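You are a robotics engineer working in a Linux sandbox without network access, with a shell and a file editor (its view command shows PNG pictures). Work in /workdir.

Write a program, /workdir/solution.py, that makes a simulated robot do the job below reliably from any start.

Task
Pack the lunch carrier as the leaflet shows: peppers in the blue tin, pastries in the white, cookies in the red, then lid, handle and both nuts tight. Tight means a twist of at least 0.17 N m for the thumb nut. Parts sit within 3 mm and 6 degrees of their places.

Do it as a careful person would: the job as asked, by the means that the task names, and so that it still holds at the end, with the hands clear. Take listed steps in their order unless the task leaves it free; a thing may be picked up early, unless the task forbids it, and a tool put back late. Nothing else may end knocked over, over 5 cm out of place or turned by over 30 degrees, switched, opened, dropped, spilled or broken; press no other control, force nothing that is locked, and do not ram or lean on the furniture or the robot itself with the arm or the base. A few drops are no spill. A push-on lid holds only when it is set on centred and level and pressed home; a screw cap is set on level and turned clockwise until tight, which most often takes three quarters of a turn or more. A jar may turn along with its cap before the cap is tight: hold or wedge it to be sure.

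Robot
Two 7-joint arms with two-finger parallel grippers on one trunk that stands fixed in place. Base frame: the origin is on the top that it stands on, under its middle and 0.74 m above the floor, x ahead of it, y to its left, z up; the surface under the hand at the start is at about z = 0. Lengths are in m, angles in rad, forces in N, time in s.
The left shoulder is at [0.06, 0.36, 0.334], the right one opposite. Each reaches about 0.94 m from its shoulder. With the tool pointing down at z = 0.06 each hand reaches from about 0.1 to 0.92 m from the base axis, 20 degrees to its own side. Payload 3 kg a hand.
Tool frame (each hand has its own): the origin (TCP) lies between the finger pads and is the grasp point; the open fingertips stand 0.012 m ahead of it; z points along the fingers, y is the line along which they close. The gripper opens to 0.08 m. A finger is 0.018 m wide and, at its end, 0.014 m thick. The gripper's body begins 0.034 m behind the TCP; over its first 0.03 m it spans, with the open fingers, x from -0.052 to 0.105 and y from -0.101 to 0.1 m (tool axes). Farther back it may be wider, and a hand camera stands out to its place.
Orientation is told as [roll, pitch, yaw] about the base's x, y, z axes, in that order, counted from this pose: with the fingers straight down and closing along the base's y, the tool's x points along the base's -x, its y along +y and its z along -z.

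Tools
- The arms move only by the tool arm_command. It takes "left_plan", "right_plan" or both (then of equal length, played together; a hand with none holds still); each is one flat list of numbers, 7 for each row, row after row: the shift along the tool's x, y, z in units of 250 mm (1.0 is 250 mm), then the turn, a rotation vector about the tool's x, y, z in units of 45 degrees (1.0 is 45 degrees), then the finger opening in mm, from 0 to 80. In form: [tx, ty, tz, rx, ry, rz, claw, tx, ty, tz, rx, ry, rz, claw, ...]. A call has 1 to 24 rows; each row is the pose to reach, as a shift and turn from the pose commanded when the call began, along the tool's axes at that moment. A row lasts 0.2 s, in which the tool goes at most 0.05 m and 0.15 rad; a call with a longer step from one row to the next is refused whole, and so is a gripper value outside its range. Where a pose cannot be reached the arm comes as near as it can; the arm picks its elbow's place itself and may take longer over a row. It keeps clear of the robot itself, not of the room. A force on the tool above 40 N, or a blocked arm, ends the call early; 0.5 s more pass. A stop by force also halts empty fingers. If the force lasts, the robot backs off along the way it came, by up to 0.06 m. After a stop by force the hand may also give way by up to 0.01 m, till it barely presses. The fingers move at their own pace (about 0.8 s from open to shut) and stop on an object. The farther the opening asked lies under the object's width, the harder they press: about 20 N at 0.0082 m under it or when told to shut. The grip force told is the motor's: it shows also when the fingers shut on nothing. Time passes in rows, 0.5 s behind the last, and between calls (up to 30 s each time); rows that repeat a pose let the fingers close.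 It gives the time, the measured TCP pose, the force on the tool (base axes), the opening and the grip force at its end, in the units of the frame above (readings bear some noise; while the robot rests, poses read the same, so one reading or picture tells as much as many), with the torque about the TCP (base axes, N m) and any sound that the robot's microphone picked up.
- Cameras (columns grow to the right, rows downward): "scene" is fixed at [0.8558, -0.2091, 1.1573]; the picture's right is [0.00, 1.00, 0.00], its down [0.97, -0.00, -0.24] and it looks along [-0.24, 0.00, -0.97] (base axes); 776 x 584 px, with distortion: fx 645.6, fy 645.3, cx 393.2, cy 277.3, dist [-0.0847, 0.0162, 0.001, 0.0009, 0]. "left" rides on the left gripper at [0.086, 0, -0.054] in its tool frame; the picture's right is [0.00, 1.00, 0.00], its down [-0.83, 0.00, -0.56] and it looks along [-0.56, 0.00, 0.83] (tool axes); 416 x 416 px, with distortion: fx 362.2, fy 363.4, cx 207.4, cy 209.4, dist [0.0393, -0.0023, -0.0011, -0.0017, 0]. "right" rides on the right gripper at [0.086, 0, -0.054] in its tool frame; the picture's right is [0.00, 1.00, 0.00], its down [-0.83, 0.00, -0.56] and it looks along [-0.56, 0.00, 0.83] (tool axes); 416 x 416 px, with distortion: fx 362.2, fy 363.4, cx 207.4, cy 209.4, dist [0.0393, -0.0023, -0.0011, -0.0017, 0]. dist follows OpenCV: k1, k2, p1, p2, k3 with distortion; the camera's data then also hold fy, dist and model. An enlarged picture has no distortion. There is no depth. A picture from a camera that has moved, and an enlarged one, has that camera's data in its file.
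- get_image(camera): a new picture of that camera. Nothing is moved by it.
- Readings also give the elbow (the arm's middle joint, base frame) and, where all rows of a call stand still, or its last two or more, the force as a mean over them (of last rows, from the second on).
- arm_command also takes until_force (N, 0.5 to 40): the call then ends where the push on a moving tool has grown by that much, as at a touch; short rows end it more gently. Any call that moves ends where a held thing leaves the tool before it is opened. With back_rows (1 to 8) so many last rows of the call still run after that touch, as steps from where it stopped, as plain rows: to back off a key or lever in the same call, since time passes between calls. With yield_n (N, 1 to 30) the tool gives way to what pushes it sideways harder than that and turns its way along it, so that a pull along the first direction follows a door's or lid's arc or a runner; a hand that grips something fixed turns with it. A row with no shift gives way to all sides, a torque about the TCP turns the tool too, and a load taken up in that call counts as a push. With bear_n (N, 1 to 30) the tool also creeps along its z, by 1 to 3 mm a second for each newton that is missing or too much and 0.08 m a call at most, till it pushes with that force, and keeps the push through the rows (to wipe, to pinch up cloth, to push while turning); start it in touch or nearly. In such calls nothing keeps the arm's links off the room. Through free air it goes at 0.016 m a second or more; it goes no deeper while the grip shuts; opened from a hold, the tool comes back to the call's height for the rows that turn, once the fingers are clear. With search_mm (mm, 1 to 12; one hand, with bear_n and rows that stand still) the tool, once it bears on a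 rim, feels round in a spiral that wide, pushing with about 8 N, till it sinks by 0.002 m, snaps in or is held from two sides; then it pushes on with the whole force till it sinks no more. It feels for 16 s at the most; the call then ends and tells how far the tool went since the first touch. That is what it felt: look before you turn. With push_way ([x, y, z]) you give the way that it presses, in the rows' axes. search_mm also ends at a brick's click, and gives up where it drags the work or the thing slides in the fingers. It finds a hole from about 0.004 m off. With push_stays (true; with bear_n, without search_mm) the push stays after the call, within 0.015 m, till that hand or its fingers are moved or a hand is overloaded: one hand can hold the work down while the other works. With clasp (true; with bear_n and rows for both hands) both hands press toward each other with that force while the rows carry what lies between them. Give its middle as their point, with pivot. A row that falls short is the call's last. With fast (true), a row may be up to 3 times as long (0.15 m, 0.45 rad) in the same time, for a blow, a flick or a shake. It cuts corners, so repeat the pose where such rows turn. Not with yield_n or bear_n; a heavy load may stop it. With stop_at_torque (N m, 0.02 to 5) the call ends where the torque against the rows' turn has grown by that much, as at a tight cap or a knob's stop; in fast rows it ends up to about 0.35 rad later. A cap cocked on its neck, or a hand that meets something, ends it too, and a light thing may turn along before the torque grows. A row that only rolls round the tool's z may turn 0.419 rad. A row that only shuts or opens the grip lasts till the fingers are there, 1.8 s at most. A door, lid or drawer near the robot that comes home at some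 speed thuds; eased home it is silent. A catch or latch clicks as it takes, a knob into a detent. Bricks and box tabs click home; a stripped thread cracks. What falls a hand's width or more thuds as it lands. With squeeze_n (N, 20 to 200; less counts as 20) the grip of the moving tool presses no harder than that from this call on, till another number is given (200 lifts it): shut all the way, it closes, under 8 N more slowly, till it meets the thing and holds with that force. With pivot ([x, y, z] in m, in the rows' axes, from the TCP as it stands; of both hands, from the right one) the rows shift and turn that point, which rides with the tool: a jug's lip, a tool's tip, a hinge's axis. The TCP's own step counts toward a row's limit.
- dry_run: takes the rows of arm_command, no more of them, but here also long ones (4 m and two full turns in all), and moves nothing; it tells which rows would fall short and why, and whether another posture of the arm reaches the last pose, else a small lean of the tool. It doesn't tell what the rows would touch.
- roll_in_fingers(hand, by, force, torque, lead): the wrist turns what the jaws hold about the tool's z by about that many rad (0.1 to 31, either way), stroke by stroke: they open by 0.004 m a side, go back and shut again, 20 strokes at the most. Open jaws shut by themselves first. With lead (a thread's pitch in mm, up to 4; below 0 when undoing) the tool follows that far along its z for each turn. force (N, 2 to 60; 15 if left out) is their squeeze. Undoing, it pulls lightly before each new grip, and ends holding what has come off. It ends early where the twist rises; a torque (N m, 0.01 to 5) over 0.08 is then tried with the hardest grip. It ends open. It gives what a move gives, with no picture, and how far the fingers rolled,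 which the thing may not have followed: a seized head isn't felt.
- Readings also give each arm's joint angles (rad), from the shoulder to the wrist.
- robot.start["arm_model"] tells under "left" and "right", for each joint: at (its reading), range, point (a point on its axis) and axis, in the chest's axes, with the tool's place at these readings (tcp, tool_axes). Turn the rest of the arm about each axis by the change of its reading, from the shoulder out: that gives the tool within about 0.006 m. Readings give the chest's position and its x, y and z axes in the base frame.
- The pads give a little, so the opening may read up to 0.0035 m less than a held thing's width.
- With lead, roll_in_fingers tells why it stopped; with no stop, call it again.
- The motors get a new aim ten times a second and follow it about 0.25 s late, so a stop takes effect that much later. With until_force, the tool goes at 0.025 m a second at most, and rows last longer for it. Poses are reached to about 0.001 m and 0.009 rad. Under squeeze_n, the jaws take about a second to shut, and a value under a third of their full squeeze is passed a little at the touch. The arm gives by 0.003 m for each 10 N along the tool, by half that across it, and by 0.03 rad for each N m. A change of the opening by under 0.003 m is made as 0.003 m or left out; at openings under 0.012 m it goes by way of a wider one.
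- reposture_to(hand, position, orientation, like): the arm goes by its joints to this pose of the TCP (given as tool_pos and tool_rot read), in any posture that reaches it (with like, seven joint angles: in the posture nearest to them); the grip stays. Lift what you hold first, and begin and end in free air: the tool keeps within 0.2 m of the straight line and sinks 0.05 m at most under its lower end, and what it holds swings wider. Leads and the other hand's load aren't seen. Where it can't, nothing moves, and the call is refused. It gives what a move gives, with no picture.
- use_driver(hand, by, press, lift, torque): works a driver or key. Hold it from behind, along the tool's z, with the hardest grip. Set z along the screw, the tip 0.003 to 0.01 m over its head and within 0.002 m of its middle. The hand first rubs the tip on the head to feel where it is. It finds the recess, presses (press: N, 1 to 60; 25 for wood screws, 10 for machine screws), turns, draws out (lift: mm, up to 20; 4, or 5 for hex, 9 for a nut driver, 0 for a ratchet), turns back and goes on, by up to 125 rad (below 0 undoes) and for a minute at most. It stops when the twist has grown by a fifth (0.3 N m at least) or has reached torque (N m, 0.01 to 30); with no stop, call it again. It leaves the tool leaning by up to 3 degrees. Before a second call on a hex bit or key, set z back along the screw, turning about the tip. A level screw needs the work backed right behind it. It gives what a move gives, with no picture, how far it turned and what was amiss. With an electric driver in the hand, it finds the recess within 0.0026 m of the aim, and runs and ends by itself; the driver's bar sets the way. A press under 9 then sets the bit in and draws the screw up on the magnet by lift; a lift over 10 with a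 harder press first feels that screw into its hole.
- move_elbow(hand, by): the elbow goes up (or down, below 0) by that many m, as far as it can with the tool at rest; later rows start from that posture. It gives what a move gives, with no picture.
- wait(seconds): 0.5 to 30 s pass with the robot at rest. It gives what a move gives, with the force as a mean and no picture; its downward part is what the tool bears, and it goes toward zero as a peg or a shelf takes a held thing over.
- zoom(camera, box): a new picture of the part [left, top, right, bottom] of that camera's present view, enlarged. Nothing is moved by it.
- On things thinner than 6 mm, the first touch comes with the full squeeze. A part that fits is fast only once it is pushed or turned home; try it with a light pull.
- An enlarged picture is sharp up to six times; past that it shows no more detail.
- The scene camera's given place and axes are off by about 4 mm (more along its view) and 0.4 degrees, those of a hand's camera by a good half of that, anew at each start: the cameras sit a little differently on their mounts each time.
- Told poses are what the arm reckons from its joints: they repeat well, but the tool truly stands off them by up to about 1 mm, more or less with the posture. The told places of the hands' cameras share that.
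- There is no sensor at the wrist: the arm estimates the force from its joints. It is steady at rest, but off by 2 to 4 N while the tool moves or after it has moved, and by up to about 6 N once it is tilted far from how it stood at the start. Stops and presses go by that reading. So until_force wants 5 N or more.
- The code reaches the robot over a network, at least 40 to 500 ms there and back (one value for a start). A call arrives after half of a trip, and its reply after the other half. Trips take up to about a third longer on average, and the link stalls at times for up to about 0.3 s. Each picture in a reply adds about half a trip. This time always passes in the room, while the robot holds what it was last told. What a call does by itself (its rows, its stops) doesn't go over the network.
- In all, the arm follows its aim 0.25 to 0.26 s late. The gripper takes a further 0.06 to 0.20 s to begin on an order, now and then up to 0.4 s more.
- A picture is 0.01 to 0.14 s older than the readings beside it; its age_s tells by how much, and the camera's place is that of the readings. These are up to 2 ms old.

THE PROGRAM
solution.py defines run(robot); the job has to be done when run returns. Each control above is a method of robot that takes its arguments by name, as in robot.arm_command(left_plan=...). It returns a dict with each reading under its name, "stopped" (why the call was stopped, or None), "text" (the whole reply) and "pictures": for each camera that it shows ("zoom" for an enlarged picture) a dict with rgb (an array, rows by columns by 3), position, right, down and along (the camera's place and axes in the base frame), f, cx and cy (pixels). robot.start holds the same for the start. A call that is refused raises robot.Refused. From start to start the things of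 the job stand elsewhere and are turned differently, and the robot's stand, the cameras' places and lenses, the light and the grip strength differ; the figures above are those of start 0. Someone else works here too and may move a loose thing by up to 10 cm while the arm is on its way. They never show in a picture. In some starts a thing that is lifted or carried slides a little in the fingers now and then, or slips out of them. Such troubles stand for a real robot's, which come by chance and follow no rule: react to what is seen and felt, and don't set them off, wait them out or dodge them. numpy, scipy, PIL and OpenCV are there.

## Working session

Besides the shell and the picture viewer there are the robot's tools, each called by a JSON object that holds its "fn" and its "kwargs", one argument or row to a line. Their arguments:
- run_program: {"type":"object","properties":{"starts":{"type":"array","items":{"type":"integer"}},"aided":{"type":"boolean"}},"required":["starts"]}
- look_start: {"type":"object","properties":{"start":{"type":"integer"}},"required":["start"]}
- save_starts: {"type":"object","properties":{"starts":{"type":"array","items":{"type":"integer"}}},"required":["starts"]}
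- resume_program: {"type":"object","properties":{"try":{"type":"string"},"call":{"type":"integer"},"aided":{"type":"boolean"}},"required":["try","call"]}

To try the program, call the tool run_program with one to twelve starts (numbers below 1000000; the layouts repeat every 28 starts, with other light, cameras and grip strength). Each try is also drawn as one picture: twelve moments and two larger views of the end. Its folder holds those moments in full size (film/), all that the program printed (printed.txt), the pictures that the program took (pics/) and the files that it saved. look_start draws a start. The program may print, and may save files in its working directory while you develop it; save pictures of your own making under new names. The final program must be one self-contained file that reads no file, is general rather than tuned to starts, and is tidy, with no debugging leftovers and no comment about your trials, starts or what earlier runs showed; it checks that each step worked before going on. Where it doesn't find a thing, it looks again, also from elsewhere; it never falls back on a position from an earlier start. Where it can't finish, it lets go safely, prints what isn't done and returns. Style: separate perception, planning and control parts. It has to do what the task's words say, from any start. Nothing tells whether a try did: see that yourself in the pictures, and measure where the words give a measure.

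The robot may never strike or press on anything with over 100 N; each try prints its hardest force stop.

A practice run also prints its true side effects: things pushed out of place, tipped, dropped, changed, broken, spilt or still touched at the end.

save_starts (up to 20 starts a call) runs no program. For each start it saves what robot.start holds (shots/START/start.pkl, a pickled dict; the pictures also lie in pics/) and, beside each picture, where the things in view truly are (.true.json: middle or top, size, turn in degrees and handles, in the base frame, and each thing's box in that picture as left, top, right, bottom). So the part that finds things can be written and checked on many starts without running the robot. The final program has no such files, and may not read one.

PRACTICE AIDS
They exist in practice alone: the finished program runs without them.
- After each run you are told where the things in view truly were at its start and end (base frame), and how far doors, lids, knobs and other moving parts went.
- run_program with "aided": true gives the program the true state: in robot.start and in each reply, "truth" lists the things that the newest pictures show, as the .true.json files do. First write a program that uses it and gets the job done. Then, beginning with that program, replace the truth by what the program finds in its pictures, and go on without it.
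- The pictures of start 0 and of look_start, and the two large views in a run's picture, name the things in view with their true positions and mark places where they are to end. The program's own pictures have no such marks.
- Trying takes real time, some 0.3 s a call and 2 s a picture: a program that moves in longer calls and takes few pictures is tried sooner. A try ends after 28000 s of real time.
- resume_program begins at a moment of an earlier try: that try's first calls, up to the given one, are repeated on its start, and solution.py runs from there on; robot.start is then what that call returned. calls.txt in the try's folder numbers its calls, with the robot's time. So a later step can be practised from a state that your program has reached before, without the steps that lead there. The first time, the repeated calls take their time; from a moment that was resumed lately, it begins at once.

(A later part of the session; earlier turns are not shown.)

```bash
cd /workdir; wc -l src/*.py; cat src/c_find.py
```

```text
   436 src/a_geometry.py
   223 src/b_fit.py
   432 src/c_find.py
   416 src/d_plan.py
   466 src/e_control.py
   227 src/f_job.py
  2200 total

# ======================================================================================================
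# Perception: finding the parts on the table
# ======================================================================================================

PAINTS = {  # ranges of hue, in degrees, and of saturation
    'blue': (195, 265, 0.2, 1), 'red': (-20, 17, 0.4, 1), 'green': (50, 110, 0.35, 1), 'baked': (17, 52, 0.48, 1),
    'brass': (26, 65, 0.33, 1), 'wood': (5, 40, 0.3, 1), 'paper': (-30, 70, 0, 0.33),
    'teal': (55, 225, 0, 0.36), 'pale': (-90, 270, 0, 0.33), 'steel': (-90, 270, 0, 0.38),
}
PAINT_SHARE = {'green': 0.45, 'brass': 0.4, 'teal': 0.45}  # a filling, glare or things on top hide much of these
SHADED = 0.7  # the least that a colour match counts for close under the hand, whose shadow changes the colours
CELL = 2 * MM
STRAY = 0.13  # how far round a spot a fallen part is looked for
REACH_LOW, REACH_HIGH = np.array([0.1, -0.85]), np.array([0.85, 0.65])  # the part of the table that is searched
OVERHEAD = View({'rgb': np.zeros((700, 700, 3), np.uint8), 'position': 5 * Z, 'right': Y, 'down': X, 'along': -Z,
                 'f': 5000, 'cx': 350, 'cy': 350})


def has_paint(colours, paint):
    low, high, dull, vivid = PAINTS[paint]
    hue, saturation, _ = cv2.split(cv2.cvtColor(colours.astype(np.float32) / 255, cv2.COLOR_RGB2HSV))
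    return ((hue - low) % 360 <= high - low) & (dull <= saturation) & (saturation <= vivid)


def paint_match(body, views, scenery=()):
    """From 0 to 1, whether the body's main piece shows in its colour, and some of each smaller one does too."""
    blinds = blinds_of([body], -0.35 * MM) + blinds_of([other for other in scenery if other is not body])
    match = 1.0
    for number, solid in enumerate(body.shape.solids):
        if not solid.paint:
            continue
        points, hits = body.pose(solid.skin[::len(solid.skin) // 90 + 1]), []
        for view in views:
            if number:
                seen = points[view.sees(points)]
            else:
                inset = points + 0.07 * (body.pose(solid.middle) - points)
                seen = inset[view.sees(inset + unit(view.camera.p - inset) * (0.1 * solid.radius + MM), blinds)]
            if len(seen):
                hits += list(has_paint(sample(view.rgb, view.project(seen)[None]), solid.paint)[0])
        share = np.mean(hits) if hits else 0.5
        match *= 0.65 + 0.35 * min(1, share / 0.08) if number else min(1, share / PAINT_SHARE.get(solid.paint, 0.7))
    return match


def edge_support(body, views, reach=3 * MM):
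    """The share of the body's contour that has an edge near it."""
    strengths = [np.zeros(1)]
    for view in views:
        points, normals = contours(view, body)
        if len(points):
            span = max(2.0, reach * view.scale(body.centre))
            offsets, peaks = edge_peaks(view, view.project(points), normals, span)
            strengths.append((peaks * np.exp(-0.5 * (offsets / span) ** 2)).max(1))
    return np.concatenate(strengths).mean()


def lug_support(tin, views, scenery=()):
    """The share of the contour of a tin's lugs that lies on an edge. Only they tell how the tin is turned."""
    strengths = [np.zeros(10)]
    for view in views:
        points, normals = contours(view, tin, blinds_of(scenery))
        on_lug = tin.shape.solids[0].distance(tin.pose.inverse()(points)) > 2 * MM
        if on_lug.any():
            span = max(1.2, 0.6 * MM * view.scale(tin.centre))
            offsets, peaks = edge_peaks(view, view.project(points[on_lug]), normals[on_lug], 2.5 * span)
            strengths.append((peaks * np.exp(-0.5 * (offsets / span) ** 2)).max(1))
    return np.concatenate(strengths).mean()


def turned_right(body, views, scenery=()):
    return body.kind not in TIN_HEIGHT or lug_support(body, views, scenery) > 0.25


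def shows(body, views, scenery=(), least_paint=0.0):
    """Whether a fitted body is really there, by its edges and its colours."""
    return body.quality * max(least_paint, paint_match(body, views, scenery)) > PRESENT


def edge_field(tones):
    """Each pixel's edge, as its strength and twice the angle of its normal."""
    slope = (cv2.Sobel(tones, -1, 0, 1) + 1j * cv2.Sobel(tones, -1, 1, 0)) / 4 / (tones[..., :1] + 50)
    square = (slope ** 2).sum(2)
    return square / (np.abs(square) + 0.11 ** 2)


def edge_phases(normals):
    return (normals[:, 1] + 1j * normals[:, 0]) ** 2


class Chart:
    """What some views show in level planes, on one grid."""

    def __init__(self, views):
        self.views = views
        seen = np.vstack([view.on_plane(view.size * [(0, 0), (0, 1), (1, 0), (1, 1)], 0)[:, :2] for view in views])
        low, high = np.maximum(seen.min(0), REACH_LOW), np.minimum(seen.max(0), REACH_HIGH)
        self.grid = np.stack(np.mgrid[low[0]:high[0]:CELL, low[1]:high[1]:CELL], -1)
        self.layers = {}

    def layer(self, z):
        """Each cell's edge, and its colour in each view."""
        z = round(z / (4 * MM)) * 4 * MM
        if z not in self.layers:
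            points = np.c_[self.grid.reshape(-1, 2), np.full(self.grid[..., 0].size, z)]
            edges, count, colours = 0j, 0.0, []
            for view in self.views:
                pixels = view.project(points).reshape(self.grid.shape)
                free = sample(view.free_area, pixels) > 0
                edges, count = edges + free * edge_field(sample(view.tones, pixels)), count + free
                colours.append((sample(view.rgb, pixels), free))
            self.layers[z] = (edges / np.maximum(count, 1.3)).astype(np.complex64), colours
        return self.layers[z]

    def response(self, body):
        """How well the outline of a body that stands at the origin matches, for each shift of it."""
        points, normals = contours(OVERHEAD, body)
        height = np.median(points[:, 2])
        level = np.abs(points[:, 2] - height) < 18 * MM
        phases = edge_phases(normals[level])
        weights = 1 / np.maximum((np.abs(phases[:, None] - phases) < 0.8).mean(1), 0.15)  # rare directions tell most
        cells = np.round(points[level, :2] / CELL).astype(int)
        half = np.abs(cells).max()
        kernel = np.zeros((2 * half + 1,) * 2, np.complex64)
        np.add.at(kernel, tuple((cells + half).T), phases * weights / weights.sum())
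        edges = self.layer(height)[0]
        return sum(cv2.filter2D(part(edges), -1, part(kernel), borderType=cv2.BORDER_CONSTANT) for part in (np.real, np.imag))

    def painted(self, body):
        """The cells round which the body's main colour shows."""
        solid = body.shape.solids[0]
        colours = self.layer(np.median(contours(OVERHEAD, body)[0][:, 2]))[1]
        shown = np.any([has_paint(colour, solid.paint) & free for colour, free in colours], axis=0)
        return cv2.blur(shown.astype(np.float32), (int(1.5 * min(solid.radius, 0.06) / CELL),) * 2) > 0.12

    def spots(self, sketches, count, known=()):
        """The best places at which one of the sketches matches, each with the sketches' order of merit there."""
        responses = np.array([self.response(sketch) for sketch in sketches])
        best = responses.max(0)
        peaks = np.argwhere((best == cv2.dilate(best, np.ones((15, 15)))) & (best > 0.1) & self.painted(sketches[0]))
        spots = [(np.r_[self.grid[peak], 0], np.argsort(-responses[(slice(None), *peak)]))
                 for peak in sorted(map(tuple, peaks), key=lambda peak: -best[peak])]
        middle = sketches[0].centre
        free = (spot for spot in spots if all(body.distance(middle + spot[0])[0] > 0 for body in known))
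        return list(itertools.islice(free, count))


def rest_height(body, mats):
    """How far the body must rise to rest on the table and the mats."""
    points = np.vstack([body.skin, body.pose(circle(body.shape.foot, 0))])
    ground = np.zeros(len(points))
    for mat in mats:
        ground[mat.distance(np.c_[points[:, :2], np.full(len(points), MAT_TOP / 2 * MM)]) < 0] = MAT_TOP * MM
    return (ground - points[:, 2]).max()


def mat_edge(body, mats):
    """The direction of a mat's edge that the body may have tipped over; None if there is no such edge."""
    for mat in mats:
        local = mat.pose.inverse()(body.centre)
        beyond = np.abs(local[:2]) - mat.shape.solids[0].points.max(0)[:2]
        if 0 < beyond.max() < body.shape.radius:
            return np.cross(Z, mat.pose.R[:, beyond.argmax()] * np.sign(local[beyond.argmax()]))
    return None


def at_rest(body, mats):
    """The body as it would lie at its place: upright things stand flat, or tip over a mat's edge."""
    def dropped(rotation):
        trial = body.at(Pose(body.centre - rotation @ body.shape.centre, rotation))
        return trial.at(trial.pose.raised(rest_height(trial, mats)))

    if body.fallen:
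        level = unit(np.cross(Z, body.pose.R[:, 2]))
        return dropped(turn(level, FALLEN_TILT.get(body.kind, np.pi / 2) - body.pose.tilt) @ body.pose.R)
    upright, edge = shortest_turn(body.pose.R[:, 2], Z) @ body.pose.R, mat_edge(body, mats)
    leans = [np.eye(3)] if edge is None else [turn(edge, angle) for angle in np.arange(0, 40, 1.5) * DEG]
    return min((dropped(lean @ upright) for lean in leans), key=lambda trial: trial.centre[2])


def refit(body, views, mats, scenery=(), reach=6 * MM, least_paint=0.0):
    """The body, fitted to the views as a thing that lies on the table or, with `mats` None, as high and as tilted
    as it is. Its quality covers edges and colours."""
    for span in (reach, 2.5 * MM):
        body = body.at(body.pose) if mats is None else at_rest(body, mats)
        flat = body.pose.tilt < 0.5 * DEG and mat_edge(body, mats or ()) is None
        sway = 0.02 if flat else min(8, 3 * MM / body.shape.radius / DEG)
        fit([body], views, [belief((20, 20, 0.05 + sway / 6), (sway, sway, 20))], span, scenery)
    body.quality *= max(least_paint, paint_match(body, views, scenery))
    return body


def attitudes(kind):
    """The ways in which a part may lie on the table."""
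    def spun(first, last, step, tipped=np.eye(3)):
        return [turn(Z, yaw * DEG) @ tipped for yaw in np.arange(first, last, step)]

    if kind in FIXTURES:
        return spun(-14, 15, 2)
    if kind == 'pepper':
        return spun(0, 1, 1) + spun(0, 360, 30, turn(Y, FALLEN_TILT[kind]))
    if kind == 'nut':
        return spun(0, 1, 1) + spun(0, 180, 20, turn(Y, FALLEN_TILT[kind]))
    if kind == 'handle':
        return spun(0, 180, 5) + spun(0, 360, 5, turn(X, FALLEN_TILT[kind]))
    return spun(0, 180, 7.5) if kind == 'frame' else spun(0, 1, 1)


def seeing(views, body):
    return [view for view in views if view.sees(body.skin[::25]).mean() > (0.1 if body.kind in FIXTURES else 0.5)]


def likeness(body, views):
    return edge_support(body, views) * paint_match(body, views)


def doubted(body, views):
    """A nut seldom lies on its side, and all its rings then match any one straight edge. Its outline has to bear it out."""
    if body.kind == 'nut' and body.fallen:
        bare = Body(body.kind, body.pose, shape=replace(body.shape, edges=[]))
        body.quality *= 0.75 * min(1, edge_support(bare, views, MM) / 0.7) ** 2
    return body


def settle(guess, views, mats):
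    """Fit a guess; then, with its middle known, try the other ways in which it may lie there."""
    body = refit(guess, views, mats)
    if body.kind in TIN_HEIGHT:
        rivals = [body.at(body.pose.spun(angle)) for angle in np.arange(0, 180, 2) * DEG]
        return refit(max(rivals, key=lambda rival: lug_support(rival, views)), views, mats, reach=2.5 * MM)
    rivals = [body.at(Pose(body.centre - rotation @ body.shape.centre, rotation)) for rotation in attitudes(body.kind)]
    rivals = sorted(rivals, key=lambda rival: -likeness(rival, views))[:3] if len(rivals) > 1 else []
    fitted = [body] + [refit(rival, views, mats) for rival in rivals]
    return max((doubted(body, views) for body in fitted), key=lambda body: body.quality)


def candidates(chart, kind, count, mats, known):
    """Fitted guesses of where things of a kind lie."""
    sketches = [Body(kind, Pose(-rotation @ SHAPES[kind].centre, rotation)) for rotation in attitudes(kind)]
    raised = MAT_TOP / 2 * MM if mats else 0
    sketches = [sketch.at(sketch.pose.raised(rest_height(sketch, []) + raised)) for sketch in sketches]
    oblong = kind in (*FIXTURES, 'handle')  # these match at many places along any straight edge
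    shortlist = []
    for shift, order in chart.spots(sketches, 40 if oblong else 3 * count + 3, known):
        guesses = [sketches[k].at(sketches[k].pose.shifted(shift)) for k in order[:2 if oblong else None]]
        views = seeing(chart.views, guesses[0])
        if views and paint_match(guesses[0], views) > 0.25:
            for guess in guesses:
                guess.quality = likeness(guess, views)
            shortlist.append((sorted(guesses, key=lambda guess: -guess.quality), views))
    shortlist.sort(key=lambda entry: -entry[0][0].quality)
    return [max((refit(guess, views, mats) for guess in guesses), key=lambda body: body.quality) if oblong
            else settle(guesses[0], views, mats) for guesses, views in shortlist[:count + 3]]


def overlap(a, b):
    return min(a.distance(b.centre)[0], b.distance(a.centre)[0]) < 0 or np.linalg.norm(a.centre - b.centre) < 20 * MM


def find(views, wanted, mats=(), known=(), phantoms=()):
    """Bodies for the wanted kinds, each given with its count. Where guesses compete, the better one wins."""
    chart, found = Chart(views), []
    guesses = [(body, count) for kind, count in wanted.items() if count
               for body in candidates(chart, kind, count, mats, known)]
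    for body, count in sorted(guesses, key=lambda guess: -guess[0].quality):
        rivals = (*known, *found, *(other for other in phantoms if other.kind == body.kind))
        free = not any(overlap(body, other) for other in rivals)
        if free and body.quality > PRESENT and sum(other.kind == body.kind for other in found) < count:
            found.append(body)
    return found


def find_leaflet(views, mats):
    """The leaflet, or None. Its foot is a straight edge that no mat accounts for; slid along that, its ends are found."""
    def merit(guess):
        clear = all(mat.distance(guess.skin).min() > 8 * MM for mat in mats)
        return clear and likeness(guess, views)

    sketches = [Body('leaflet', Pose(R=rotation)) for rotation in attitudes('leaflet')]
    guesses = [Body('leaflet', sketches[order[0]].pose.shifted(shift)) for shift, order in Chart(views).spots(sketches, 80)]
    if not any(map(merit, guesses)):
        return None
    foot = refit(max(guesses, key=merit), views, ())
    slid = [foot.at(foot.pose @ Pose(Y * shift)) for shift in np.arange(-0.3, 0.3, 4 * MM)]
    found = refit(max(slid, key=merit), views, ())
    return found if found.quality > PRESENT else None


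def find_again(views, part, whole):
    """The pose of a part of the carrier, wherever the whole of it has been moved to; None if it is not seen."""
    sketches = [Pose(Z * part.pose.p[2], rotation) for rotation in attitudes('frame')]
    guesses = []
    for shift, _ in Chart(views).spots([part.at(sketches[0])], 5):
        placed = [whole.at(sketch.shifted(shift)) for sketch in sketches]
        showing = seeing(views, part.at(placed[0].pose))
        if showing and paint_match(part.at(placed[0].pose), showing) > 0.25:
            guess = max(placed, key=lambda body: edge_support(body, showing))
            for reach in (6 * MM, 2.5 * MM):
                fit([guess], showing, [RESTING], reach)
            guesses.append((guess.quality * paint_match(part.at(guess.pose), showing), guess.pose))
    quality, pose = max(guesses, key=lambda entry: entry[0], default=(0, None))
    return pose if quality > PRESENT else None


def slants(kind):
    """Rotations that come near to any way in which a part may come to rest after a fall, but for a round part's spin."""
    if kind == 'handle':
        angles = itertools.product(np.arange(0, 180, 7.5), (0, -12, 12), (0, -30, 30, -62, 62, -94, 94))
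        return Rotation.from_euler('ZYX', list(angles), degrees=True).as_matrix()
    step = 9 * MM / min(SHAPES[kind].radius, TIN_OUTSIDE * MM)
    tilts = np.arange(0, (180 if kind in FOODS else 40 if kind == 'lid' else 95) * DEG + step / 2, step)
    return [turn(Z, yaw) @ turn(Y, tilt) for tilt in tilts
            for yaw in np.linspace(0, 2 * np.pi, int(2 * np.pi * abs(np.sin(tilt)) / step) + 1, endpoint=False)]


def lodgings(views, kind, spot, others):
    """The points near a spot at which a part may rest on the table or on other things, and where its colour shows."""
    shape, step = SHAPES[kind], np.clip(SHAPES[kind].radius / 4, 4 * MM, 8 * MM)
    span = np.arange(-STRAY, STRAY, step)
    points = corners((spot[0] + span) / MM, (spot[1] + span) / MM, np.arange(6, 200, step / MM))
    size = min(shape.radius, 40 * MM)
    low, high = (Terrain(others, margin).under(points) for margin in (2 * MM, size))
    points = points[(low + 4 * MM < points[:, 2]) & (points[:, 2] < high + 1.5 * size)]
    for other in others:
        points = points[np.linalg.norm(points - other.centre, axis=1) > 20 * MM * (other.kind == kind)]
    colours, sights = np.zeros((2, len(points)))
    for view in views:
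        painted = has_paint(view.rgb, shape.solids[0].paint).astype(np.float32)
        painted = cv2.blur(painted, (int(size * view.scale(spot)),) * 2)
        seen = view.sees(points, blinds_of(others, -3 * MM))
        colours += seen * np.concatenate([sample(painted, part[None])[0] for part in
                                          np.array_split(view.project(points), len(points) // 30000 + 1)])
        sights += seen
    return points[colours > (0.2 if kind == 'handle' else 0.45) * np.maximum(sights, 1)]


def find_astray(views, kind, spot, others):
    """A part that has come to rest near a spot, at any slant and on anything; None if there is none."""
    shape, centres, guesses = SHAPES[kind], lodgings(views, kind, spot, others), []
    if not len(centres):
        return None
    plain = replace(shape, solids=shape.solids[:1], edges=shape.edges[:1], round=True) if kind in TIN_HEIGHT else shape
    centres, middle = centres[::len(centres) // 6000 + 1], np.median(centres, axis=0)
    fields = [edge_field(view.tones) * view.free_area for view in views]
    fields = [cv2.GaussianBlur(np.dstack([field.real, field.imag]), (0, 0), min(shape.radius / 8, 3 * MM) * view.scale(middle))
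              for field, view in zip(fields, views)]
    for rotation in slants(kind):
        sketch, scores = Body(kind, Pose(middle - rotation @ shape.centre, rotation), shape=plain), 0.0
        for view, field in zip(views, fields):
            points, normals = (part[::len(part) // 50 + 1] for part in contours(view.bared, sketch))
            pixels = view.project((points + (centres - middle)[:, None]).reshape(-1, 3)).reshape(len(centres), -1, 2)
            scores += (sample(field, pixels) @ (1, 1j) / edge_phases(normals)).real.mean(1)
        guesses += [(scores[k], sketch.at(sketch.pose.shifted(centres[k] - middle))) for k in np.argsort(-scores)[:3]]
    found = []
    for _, guess in sorted(guesses, key=lambda entry: -entry[0]):
        if len(found) < 24 and sum(np.linalg.norm(guess.centre - body.centre) < shape.radius for body in found) < 12:
            found.append(guess)
    for body in found:
        for reach in (7 * MM, 2.5 * MM):
            fit([body], views, [LOOSE], reach, others)
        body.quality *= paint_match(body, views, others)
    best = max((body for body in found if not any(overlap(body, other) for other in others if other.kind == kind)),
               key=lambda body: body.quality, default=None)
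    if best and kind in TIN_HEIGHT:
        spins = [Body(kind, best.pose.spun(angle)) for angle in np.arange(0, 180, 2) * DEG]
        best = refit(max(spins, key=lambda tin: lug_support(tin, views, others)), views, None, others, 2.5 * MM)
    return best if best and best.quality > PRESENT else None


class Table:
    """What is known of the things on the table. The carrier is its frame, followed by what has been packed."""

    def __init__(self):
        self.fixtures, self.loose, self.carrier = [], [], []
        self.phantoms = []  # parts that were thought to be seen, but weren't there at a closer look

    @property
    def mats(self):
        return [body for body in self.fixtures if body.kind in MATS]

    @property
    def frame(self):
        return self.carrier[0]

    @property
    def top(self):
        """The topmost tin of the carrier, or its bare frame."""
        return [body for body in self.carrier if body is self.frame or body.kind in TIN_HEIGHT][-1]

    def bodies(self, but=None):
        return [body for body in self.fixtures + self.loose + self.carrier if body is not but]

    def whole(self, part, but=None):
        """The carrier without its food, as one body with the pose of one of its parts."""
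        return united(part, *(body for body in self.carrier if body.kind not in FOODS and body not in (part, but)))

    def lodges(self, body):
        """Whether a loose part rests on the carrier and not on the table."""
        return np.linalg.norm((body.centre - self.frame.centre)[:2]) < TIN_OUTSIDE * MM or body.centre[2] > 70 * MM

    def follow(self, part, pose):
        """Slide and turn the carrier on the table, so that one of its parts comes to the pose."""
        rotation = turn(Z, wrap(pose.yaw - part.pose.yaw, np.pi))
        change = Pose((pose.p - rotation @ part.pose.p) * (1, 1, 0), rotation)
        for body in self.carrier:
            body.pose = change @ body.pose

    def locate_fixtures(self, views):
        """Find the mats and the leaflet, unless they are known. Returns whether all of them are."""
        if len(self.fixtures) < len(FIXTURES):
            self.fixtures = find(views, dict.fromkeys(MATS, 1))
            self.fixtures += filter(None, [find_leaflet(views, self.mats)])
        return len(self.fixtures) == len(FIXTURES)

    def locate_carrier(self, views):
        """Find the carrier. Returns whether it was found."""
        top = self.top if self.carrier else Body('frame', Pose())
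        pose = find_again(views, top, self.whole(top))
        if pose and self.carrier:
            self.follow(top, pose)
        elif pose:
            self.carrier = [top.at(pose.levelled(0))]
        return bool(pose)

    def locate_parts(self, views):
        """Find the parts that lie on the table. Returns whether all parts are accounted for."""
        lodged = [body for body in self.loose if self.lodges(body)]
        wanted = {kind: count - sum(body.kind == kind for body in self.carrier + lodged) for kind, count in PARTS.items()}
        known = self.carrier + lodged + [body for body in self.fixtures if body.kind == 'leaflet']
        self.loose = lodged + find(views, wanted, self.mats, known, self.phantoms)
        return len(self.loose) - len(lodged) == sum(wanted.values())
```

```bash
cd /workdir; cat src/f_job.py
```

```text
# ======================================================================================================
# The job
# ======================================================================================================

ATTEMPTS = 5
SKEWS = np.array([0, 0, 2.5, -2.5, 0]) * DEG  # a part's yaw in the fingers is what the cameras measure worst
ALLOWED_SHIFT, ALLOWED_TURN = 3 * MM, 6 * DEG
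MOST_STROKES = 10


class Packer(Crew):
    """The steps of the leaflet."""

    def __init__(self, robot):
        super().__init__(robot)
        self.served = None  # the place in which a part was last let go
        self.troubles = (Mishap, robot.Refused, ValueError, IndexError)  # the last two: a plan or fit with no solution

    def fetch(self, place):
        """Take up a part for a place, standing it up first if it has fallen over. Returns the arm that holds it."""
        inspected = set()
        for _ in range(8):
            spare = [body for body in self.table.loose if body.kind == place.kind]
            if not spare:
                raise Mishap(f'no {place.kind} is to be seen')
            lodged = [body for body in spare if self.table.lodges(body)]
            body = min(lodged or spare, key=lambda body: body.pose.tilt + np.linalg.norm(body.centre - self.table.frame.centre))
            if body.pose.tilt > 3 * DEG and body not in inspected and not lodged:
                self.inspect(body)
                inspected.add(body)
            grips = righting_grips(body) if body.fallen else usual_grips(body.kind)
            drop = FOOD_DROP if body.kind in FOODS and not body.fallen else 0.0
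            way = self.choose(body, grips, place.poses(self.table), drop=drop)
            if not way:
                self.rearrange(body)
            elif self.pick(body, way):
                return way.arm
        raise Mishap(f'no {place.kind} could be taken up')

    def rearrange(self, body):
        """Stand a part upright on a free spot; if the hand can't, at least move it there as it lies."""
        spots = free_poses(self.table, body)
        upright = [Pose((*pose.p[:2], MAT_TOP * MM), turn(Z, pose.yaw)) for pose in spots]
        way = self.choose(body, righting_grips(body) if body.fallen else cramped_grips(body), upright)
        if not way and body.fallen:
            way = self.choose(body, cramped_grips(body), handiest(self.arms, body, spots, self.table.bodies(but=body)))
        if not way:
            raise Mishap(f'there is no room for the hand at the {body.kind}')
        if self.pick(body, way):
            self.set_down(way.arm, way.target)

    def target(self, arm, place):
        return place.nearest(self.table, arm.transfer.target)

    def over(self, arm, place, height, skew=0.0):
        """The tool pose that holds the load over its place, with its base at a height."""
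        target = self.target(arm, place)
        return arm.bringing(target.raised(height - target.p[2]).spun(skew))

    def serve(self, arm, place, opening):
        self.served = place
        arm.let_go(opening)
        arm.clear_off()

    def side_views(self, arm, place):
        """Two pictures of a place from the other hand."""
        return self.watch(arm.other, place.poses(self.table)[0].p + Z * 0.01, 0.11, 2)

    def fill(self, place):
        """Put a piece of food into the topmost tin."""
        arm, tin = self.fetch(place), self.table.top
        self.travel({arm: self.over(arm, place, HOVER), arm.other: self.posts(arm.other)[0]})
        side_view = self.watch(arm.other, (tin.centre + arm.tool.p) / 2, 0.12, 1)
        self.gauge(arm, [arm.look(), *side_view], tin)
        goal = release_pose(arm, self.target(arm, place), self.table.carrier)
        if arm.feel(goal.raised(HOVER - goal.p[2]), goal):
            raise Mishap(f'the {place.kind} met something on its way into the {tin.kind}')
        self.serve(arm, place, arm.transfer.grip.slack)
        self.confirm(place, self.look_in(arm, place.poses(self.table)[0].p, tin))

    def line_up(self, arm, place):
        """Hold the load over its place, and measure how it stands to the part that it must meet."""
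        self.travel({arm: self.over(arm, place, HOVER), arm.other: self.posts(arm.other)[0]})
        if place.kind == 'nut':
            views = [arm.look(), *self.watch(arm.other, arm.carried.pose.p - Z * 20 * MM, 50 * MM, 2)]
        else:
            views = self.watch(arm.other, self.table.frame.pose.p + Z * 0.155, 0.105, 2)
        self.gauge(arm, views, place.base(self.table))

    def lower(self, arm, place, skew):
        """Take the load straight down to its place. Returns whether it went all the way."""
        seat = place.height(self.table)
        inside = max(place.entry(self.table) - 10 * MM, seat + 2 * MM)
        blocked = arm.feel(self.over(arm, place, HOVER - 4 * MM, skew), self.over(arm, place, inside, skew),
                           force=PUSH if place.kind == 'nut' else TOUCH)
        if blocked or self.check_load(arm) > 4 * DEG:
            return False
        arm.feel(arm.aim.raised(seat - 4 * MM - arm.carried.pose.p[2]), force=PUSH)
        return arm.carried.pose.p[2] < seat + 3.5 * MM

    def stack(self, place):
        """Slip a tin, the handle or a nut over the rods, or set the lid on its tin."""
        arm = self.fetch(place)
        for skew in SKEWS:
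            self.line_up(arm, place)
            if self.lower(arm, place, skew):
                self.serve(arm, place, arm.transfer.grip.wide)
                return self.confirm(place, self.side_views(arm, place))
            arm.clear_off()
        raise Mishap(f'the {place.kind} does not go on')

    def reach_nut(self, nut, place):
        """Bring open fingers down round a nut on its rod. Returns the arm, and its pose in the middle of a stroke."""
        seats = place.poses(self.table)
        way = self.choose(nut, usual_grips('nut'), seats, swings=(-STROKE / 2, STROKE / 2))
        if not way:
            raise Mishap('there is no room for the hand at a nut')
        arm = way.arm
        arm.claw = way.grip.wide
        self.travel({arm: way.release.raised(40 * MM), arm.other: self.posts(arm.other)[0]})
        views = [arm.look(), *self.watch(arm.other, nut.centre, 50 * MM, 1)]
        fit_well([nut], views, [belief((2.5, 2.5, 3), 0.01)], 4 * MM, self.table.carrier)
        if nut.quality < PRESENT:
            raise Mishap('a nut is not where it was seen')
        middle = way.release.shifted((nut.pose.p - views[0].slip - way.target.p) * (1, 1, 0))
        if arm.feel(middle.raised(25 * MM), middle):
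            raise Mishap('the fingers met something on their way down to a nut')
        return arm, middle

    def tighten(self, arm, middle):
        """Turn a nut that is near the handle until the fingers slip on it and it bears the twist that is asked for."""
        for _ in range(MOST_STROKES):
            if arm.stroke(middle) and arm.twist(middle) > TIGHT:
                return
        raise Mishap('a nut does not get tight')

    def screw(self, side, tight):
        """Run a nut down its thread until it nearly touches the handle, and tighten it if asked to."""
        place = Place('nut', (side * ROD_X, 0, SEATS['nut']), (0, np.pi))
        nut = min((body for body in self.table.carrier if body.kind == 'nut'), key=lambda body: place.error(self.table, body))
        arm, middle = self.reach_nut(nut, place)
        while nut.pose.p[2] > (SEATS['nut'] + 0.8) * MM:
            arm.stroke(middle)
            nut.pose = nut.pose.raised(-STROKE / (2 * np.pi) * PITCH * MM)
        if tight:
            self.tighten(arm, middle)
        arm.let_go(OFF_NUT)
        arm.clear_off()
        nut.pose = self.check(place, self.side_views(arm, place), known=nut).pose

    def check(self, place, views, known=None):
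        """Check in some pictures that a part sits in its place, and return it. It may be known as packed already."""
        base, part = place.base(self.table), Body(place.kind, place.poses(self.table)[0])
        seen = base.at(base.pose) if place.on_tin else self.table.whole(base, but=known)
        scenery = [body for body in self.table.carrier if body is not base and place.on_tin]
        fit_well([part, seen], views, [LOOSE, STANDING], 3.5 * MM, scenery)
        self.track(base, seen, views, [part, *scenery])
        shift, angle = place.error(self.table, part)
        present = shows(part, views, [seen, *scenery]) and turned_right(part, views, [seen, *scenery])
        if not present or shift > ALLOWED_SHIFT or angle > ALLOWED_TURN:
            raise Mishap(f'the {place.kind} does not sit in its place')
        loose_fit = place.kind in FOODS
        return part.at(part.pose.levelled(place.height(self.table)) if loose_fit else place.nearest(self.table, part.pose))

    def confirm(self, place, views):
        """Note a part as packed, if the pictures show it in its place."""
        self.table.carrier.append(self.check(place, views))

    def take_stock(self):
        """Free the hands after a mishap, and find everything anew."""
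        self.free_hands()
        self.survey()

    def pack(self, place, again):
        """Fill a place. On a further attempt, first see whether its part has come to rest in it, or near it."""
        self.table.loose = [body for body in self.table.loose if not self.table.lodges(body)]
        missing = sum(body.kind == place.kind for body in self.table.loose + self.table.carrier) < PARTS[place.kind]
        if again and (missing or self.served is place):
            spot = place.poses(self.table)[0]
            views = self.look_round(spot.p + Z * 0.02, 0.3)
            try:
                return self.confirm(place, views)
            except Mishap:
                self.table.loose += filter(None, [find_lodged(views, place.kind, spot, self.table.carrier)])
        (self.fill if place.kind in FOODS else self.stack)(place)

    def steps(self):
        """The whole job as named steps. Each is told whether it is being tried again.

        The handle rocks on the lid's knob, so both nuts are run down before either is tightened.
        """
        steps = [(f'packing a {place.kind}', partial(self.pack, place)) for place in leaflet_order()]
        return steps + [('running the second nut down', lambda again: self.screw(1, tight=False)),
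                        ('tightening the first nut', lambda again: self.screw(-1, tight=True)),
                        ('tightening the second nut', lambda again: self.screw(1, tight=True))]

    def persist(self, name, step):
        """Do a step, trying again after mishaps. Returns whether it worked."""
        self.tried = []
        for attempt in range(ATTEMPTS):
            try:
                if attempt or not self.table.carrier:
                    self.take_stock()
                step(attempt > 0)
                return True
            except self.troubles as trouble:
                print(f'While {name}: {trouble}.')
        return False

    def retire(self):
        """Let go of everything and take both hands away from the table."""
        try:
            self.free_hands()
            self.travel({arm: arm.parking for arm in self.arms})
        except self.troubles as trouble:
            print(f'While taking the hands away: {trouble}.')


def run(robot):
    packer = Packer(robot)
    steps = packer.steps()
    while steps and packer.persist(*steps[0]):
        steps.pop(0)
    packer.retire()
    print('Not done: ' + ', '.join(name for name, _ in steps) + '.' if steps else 'The carrier is packed.')
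```

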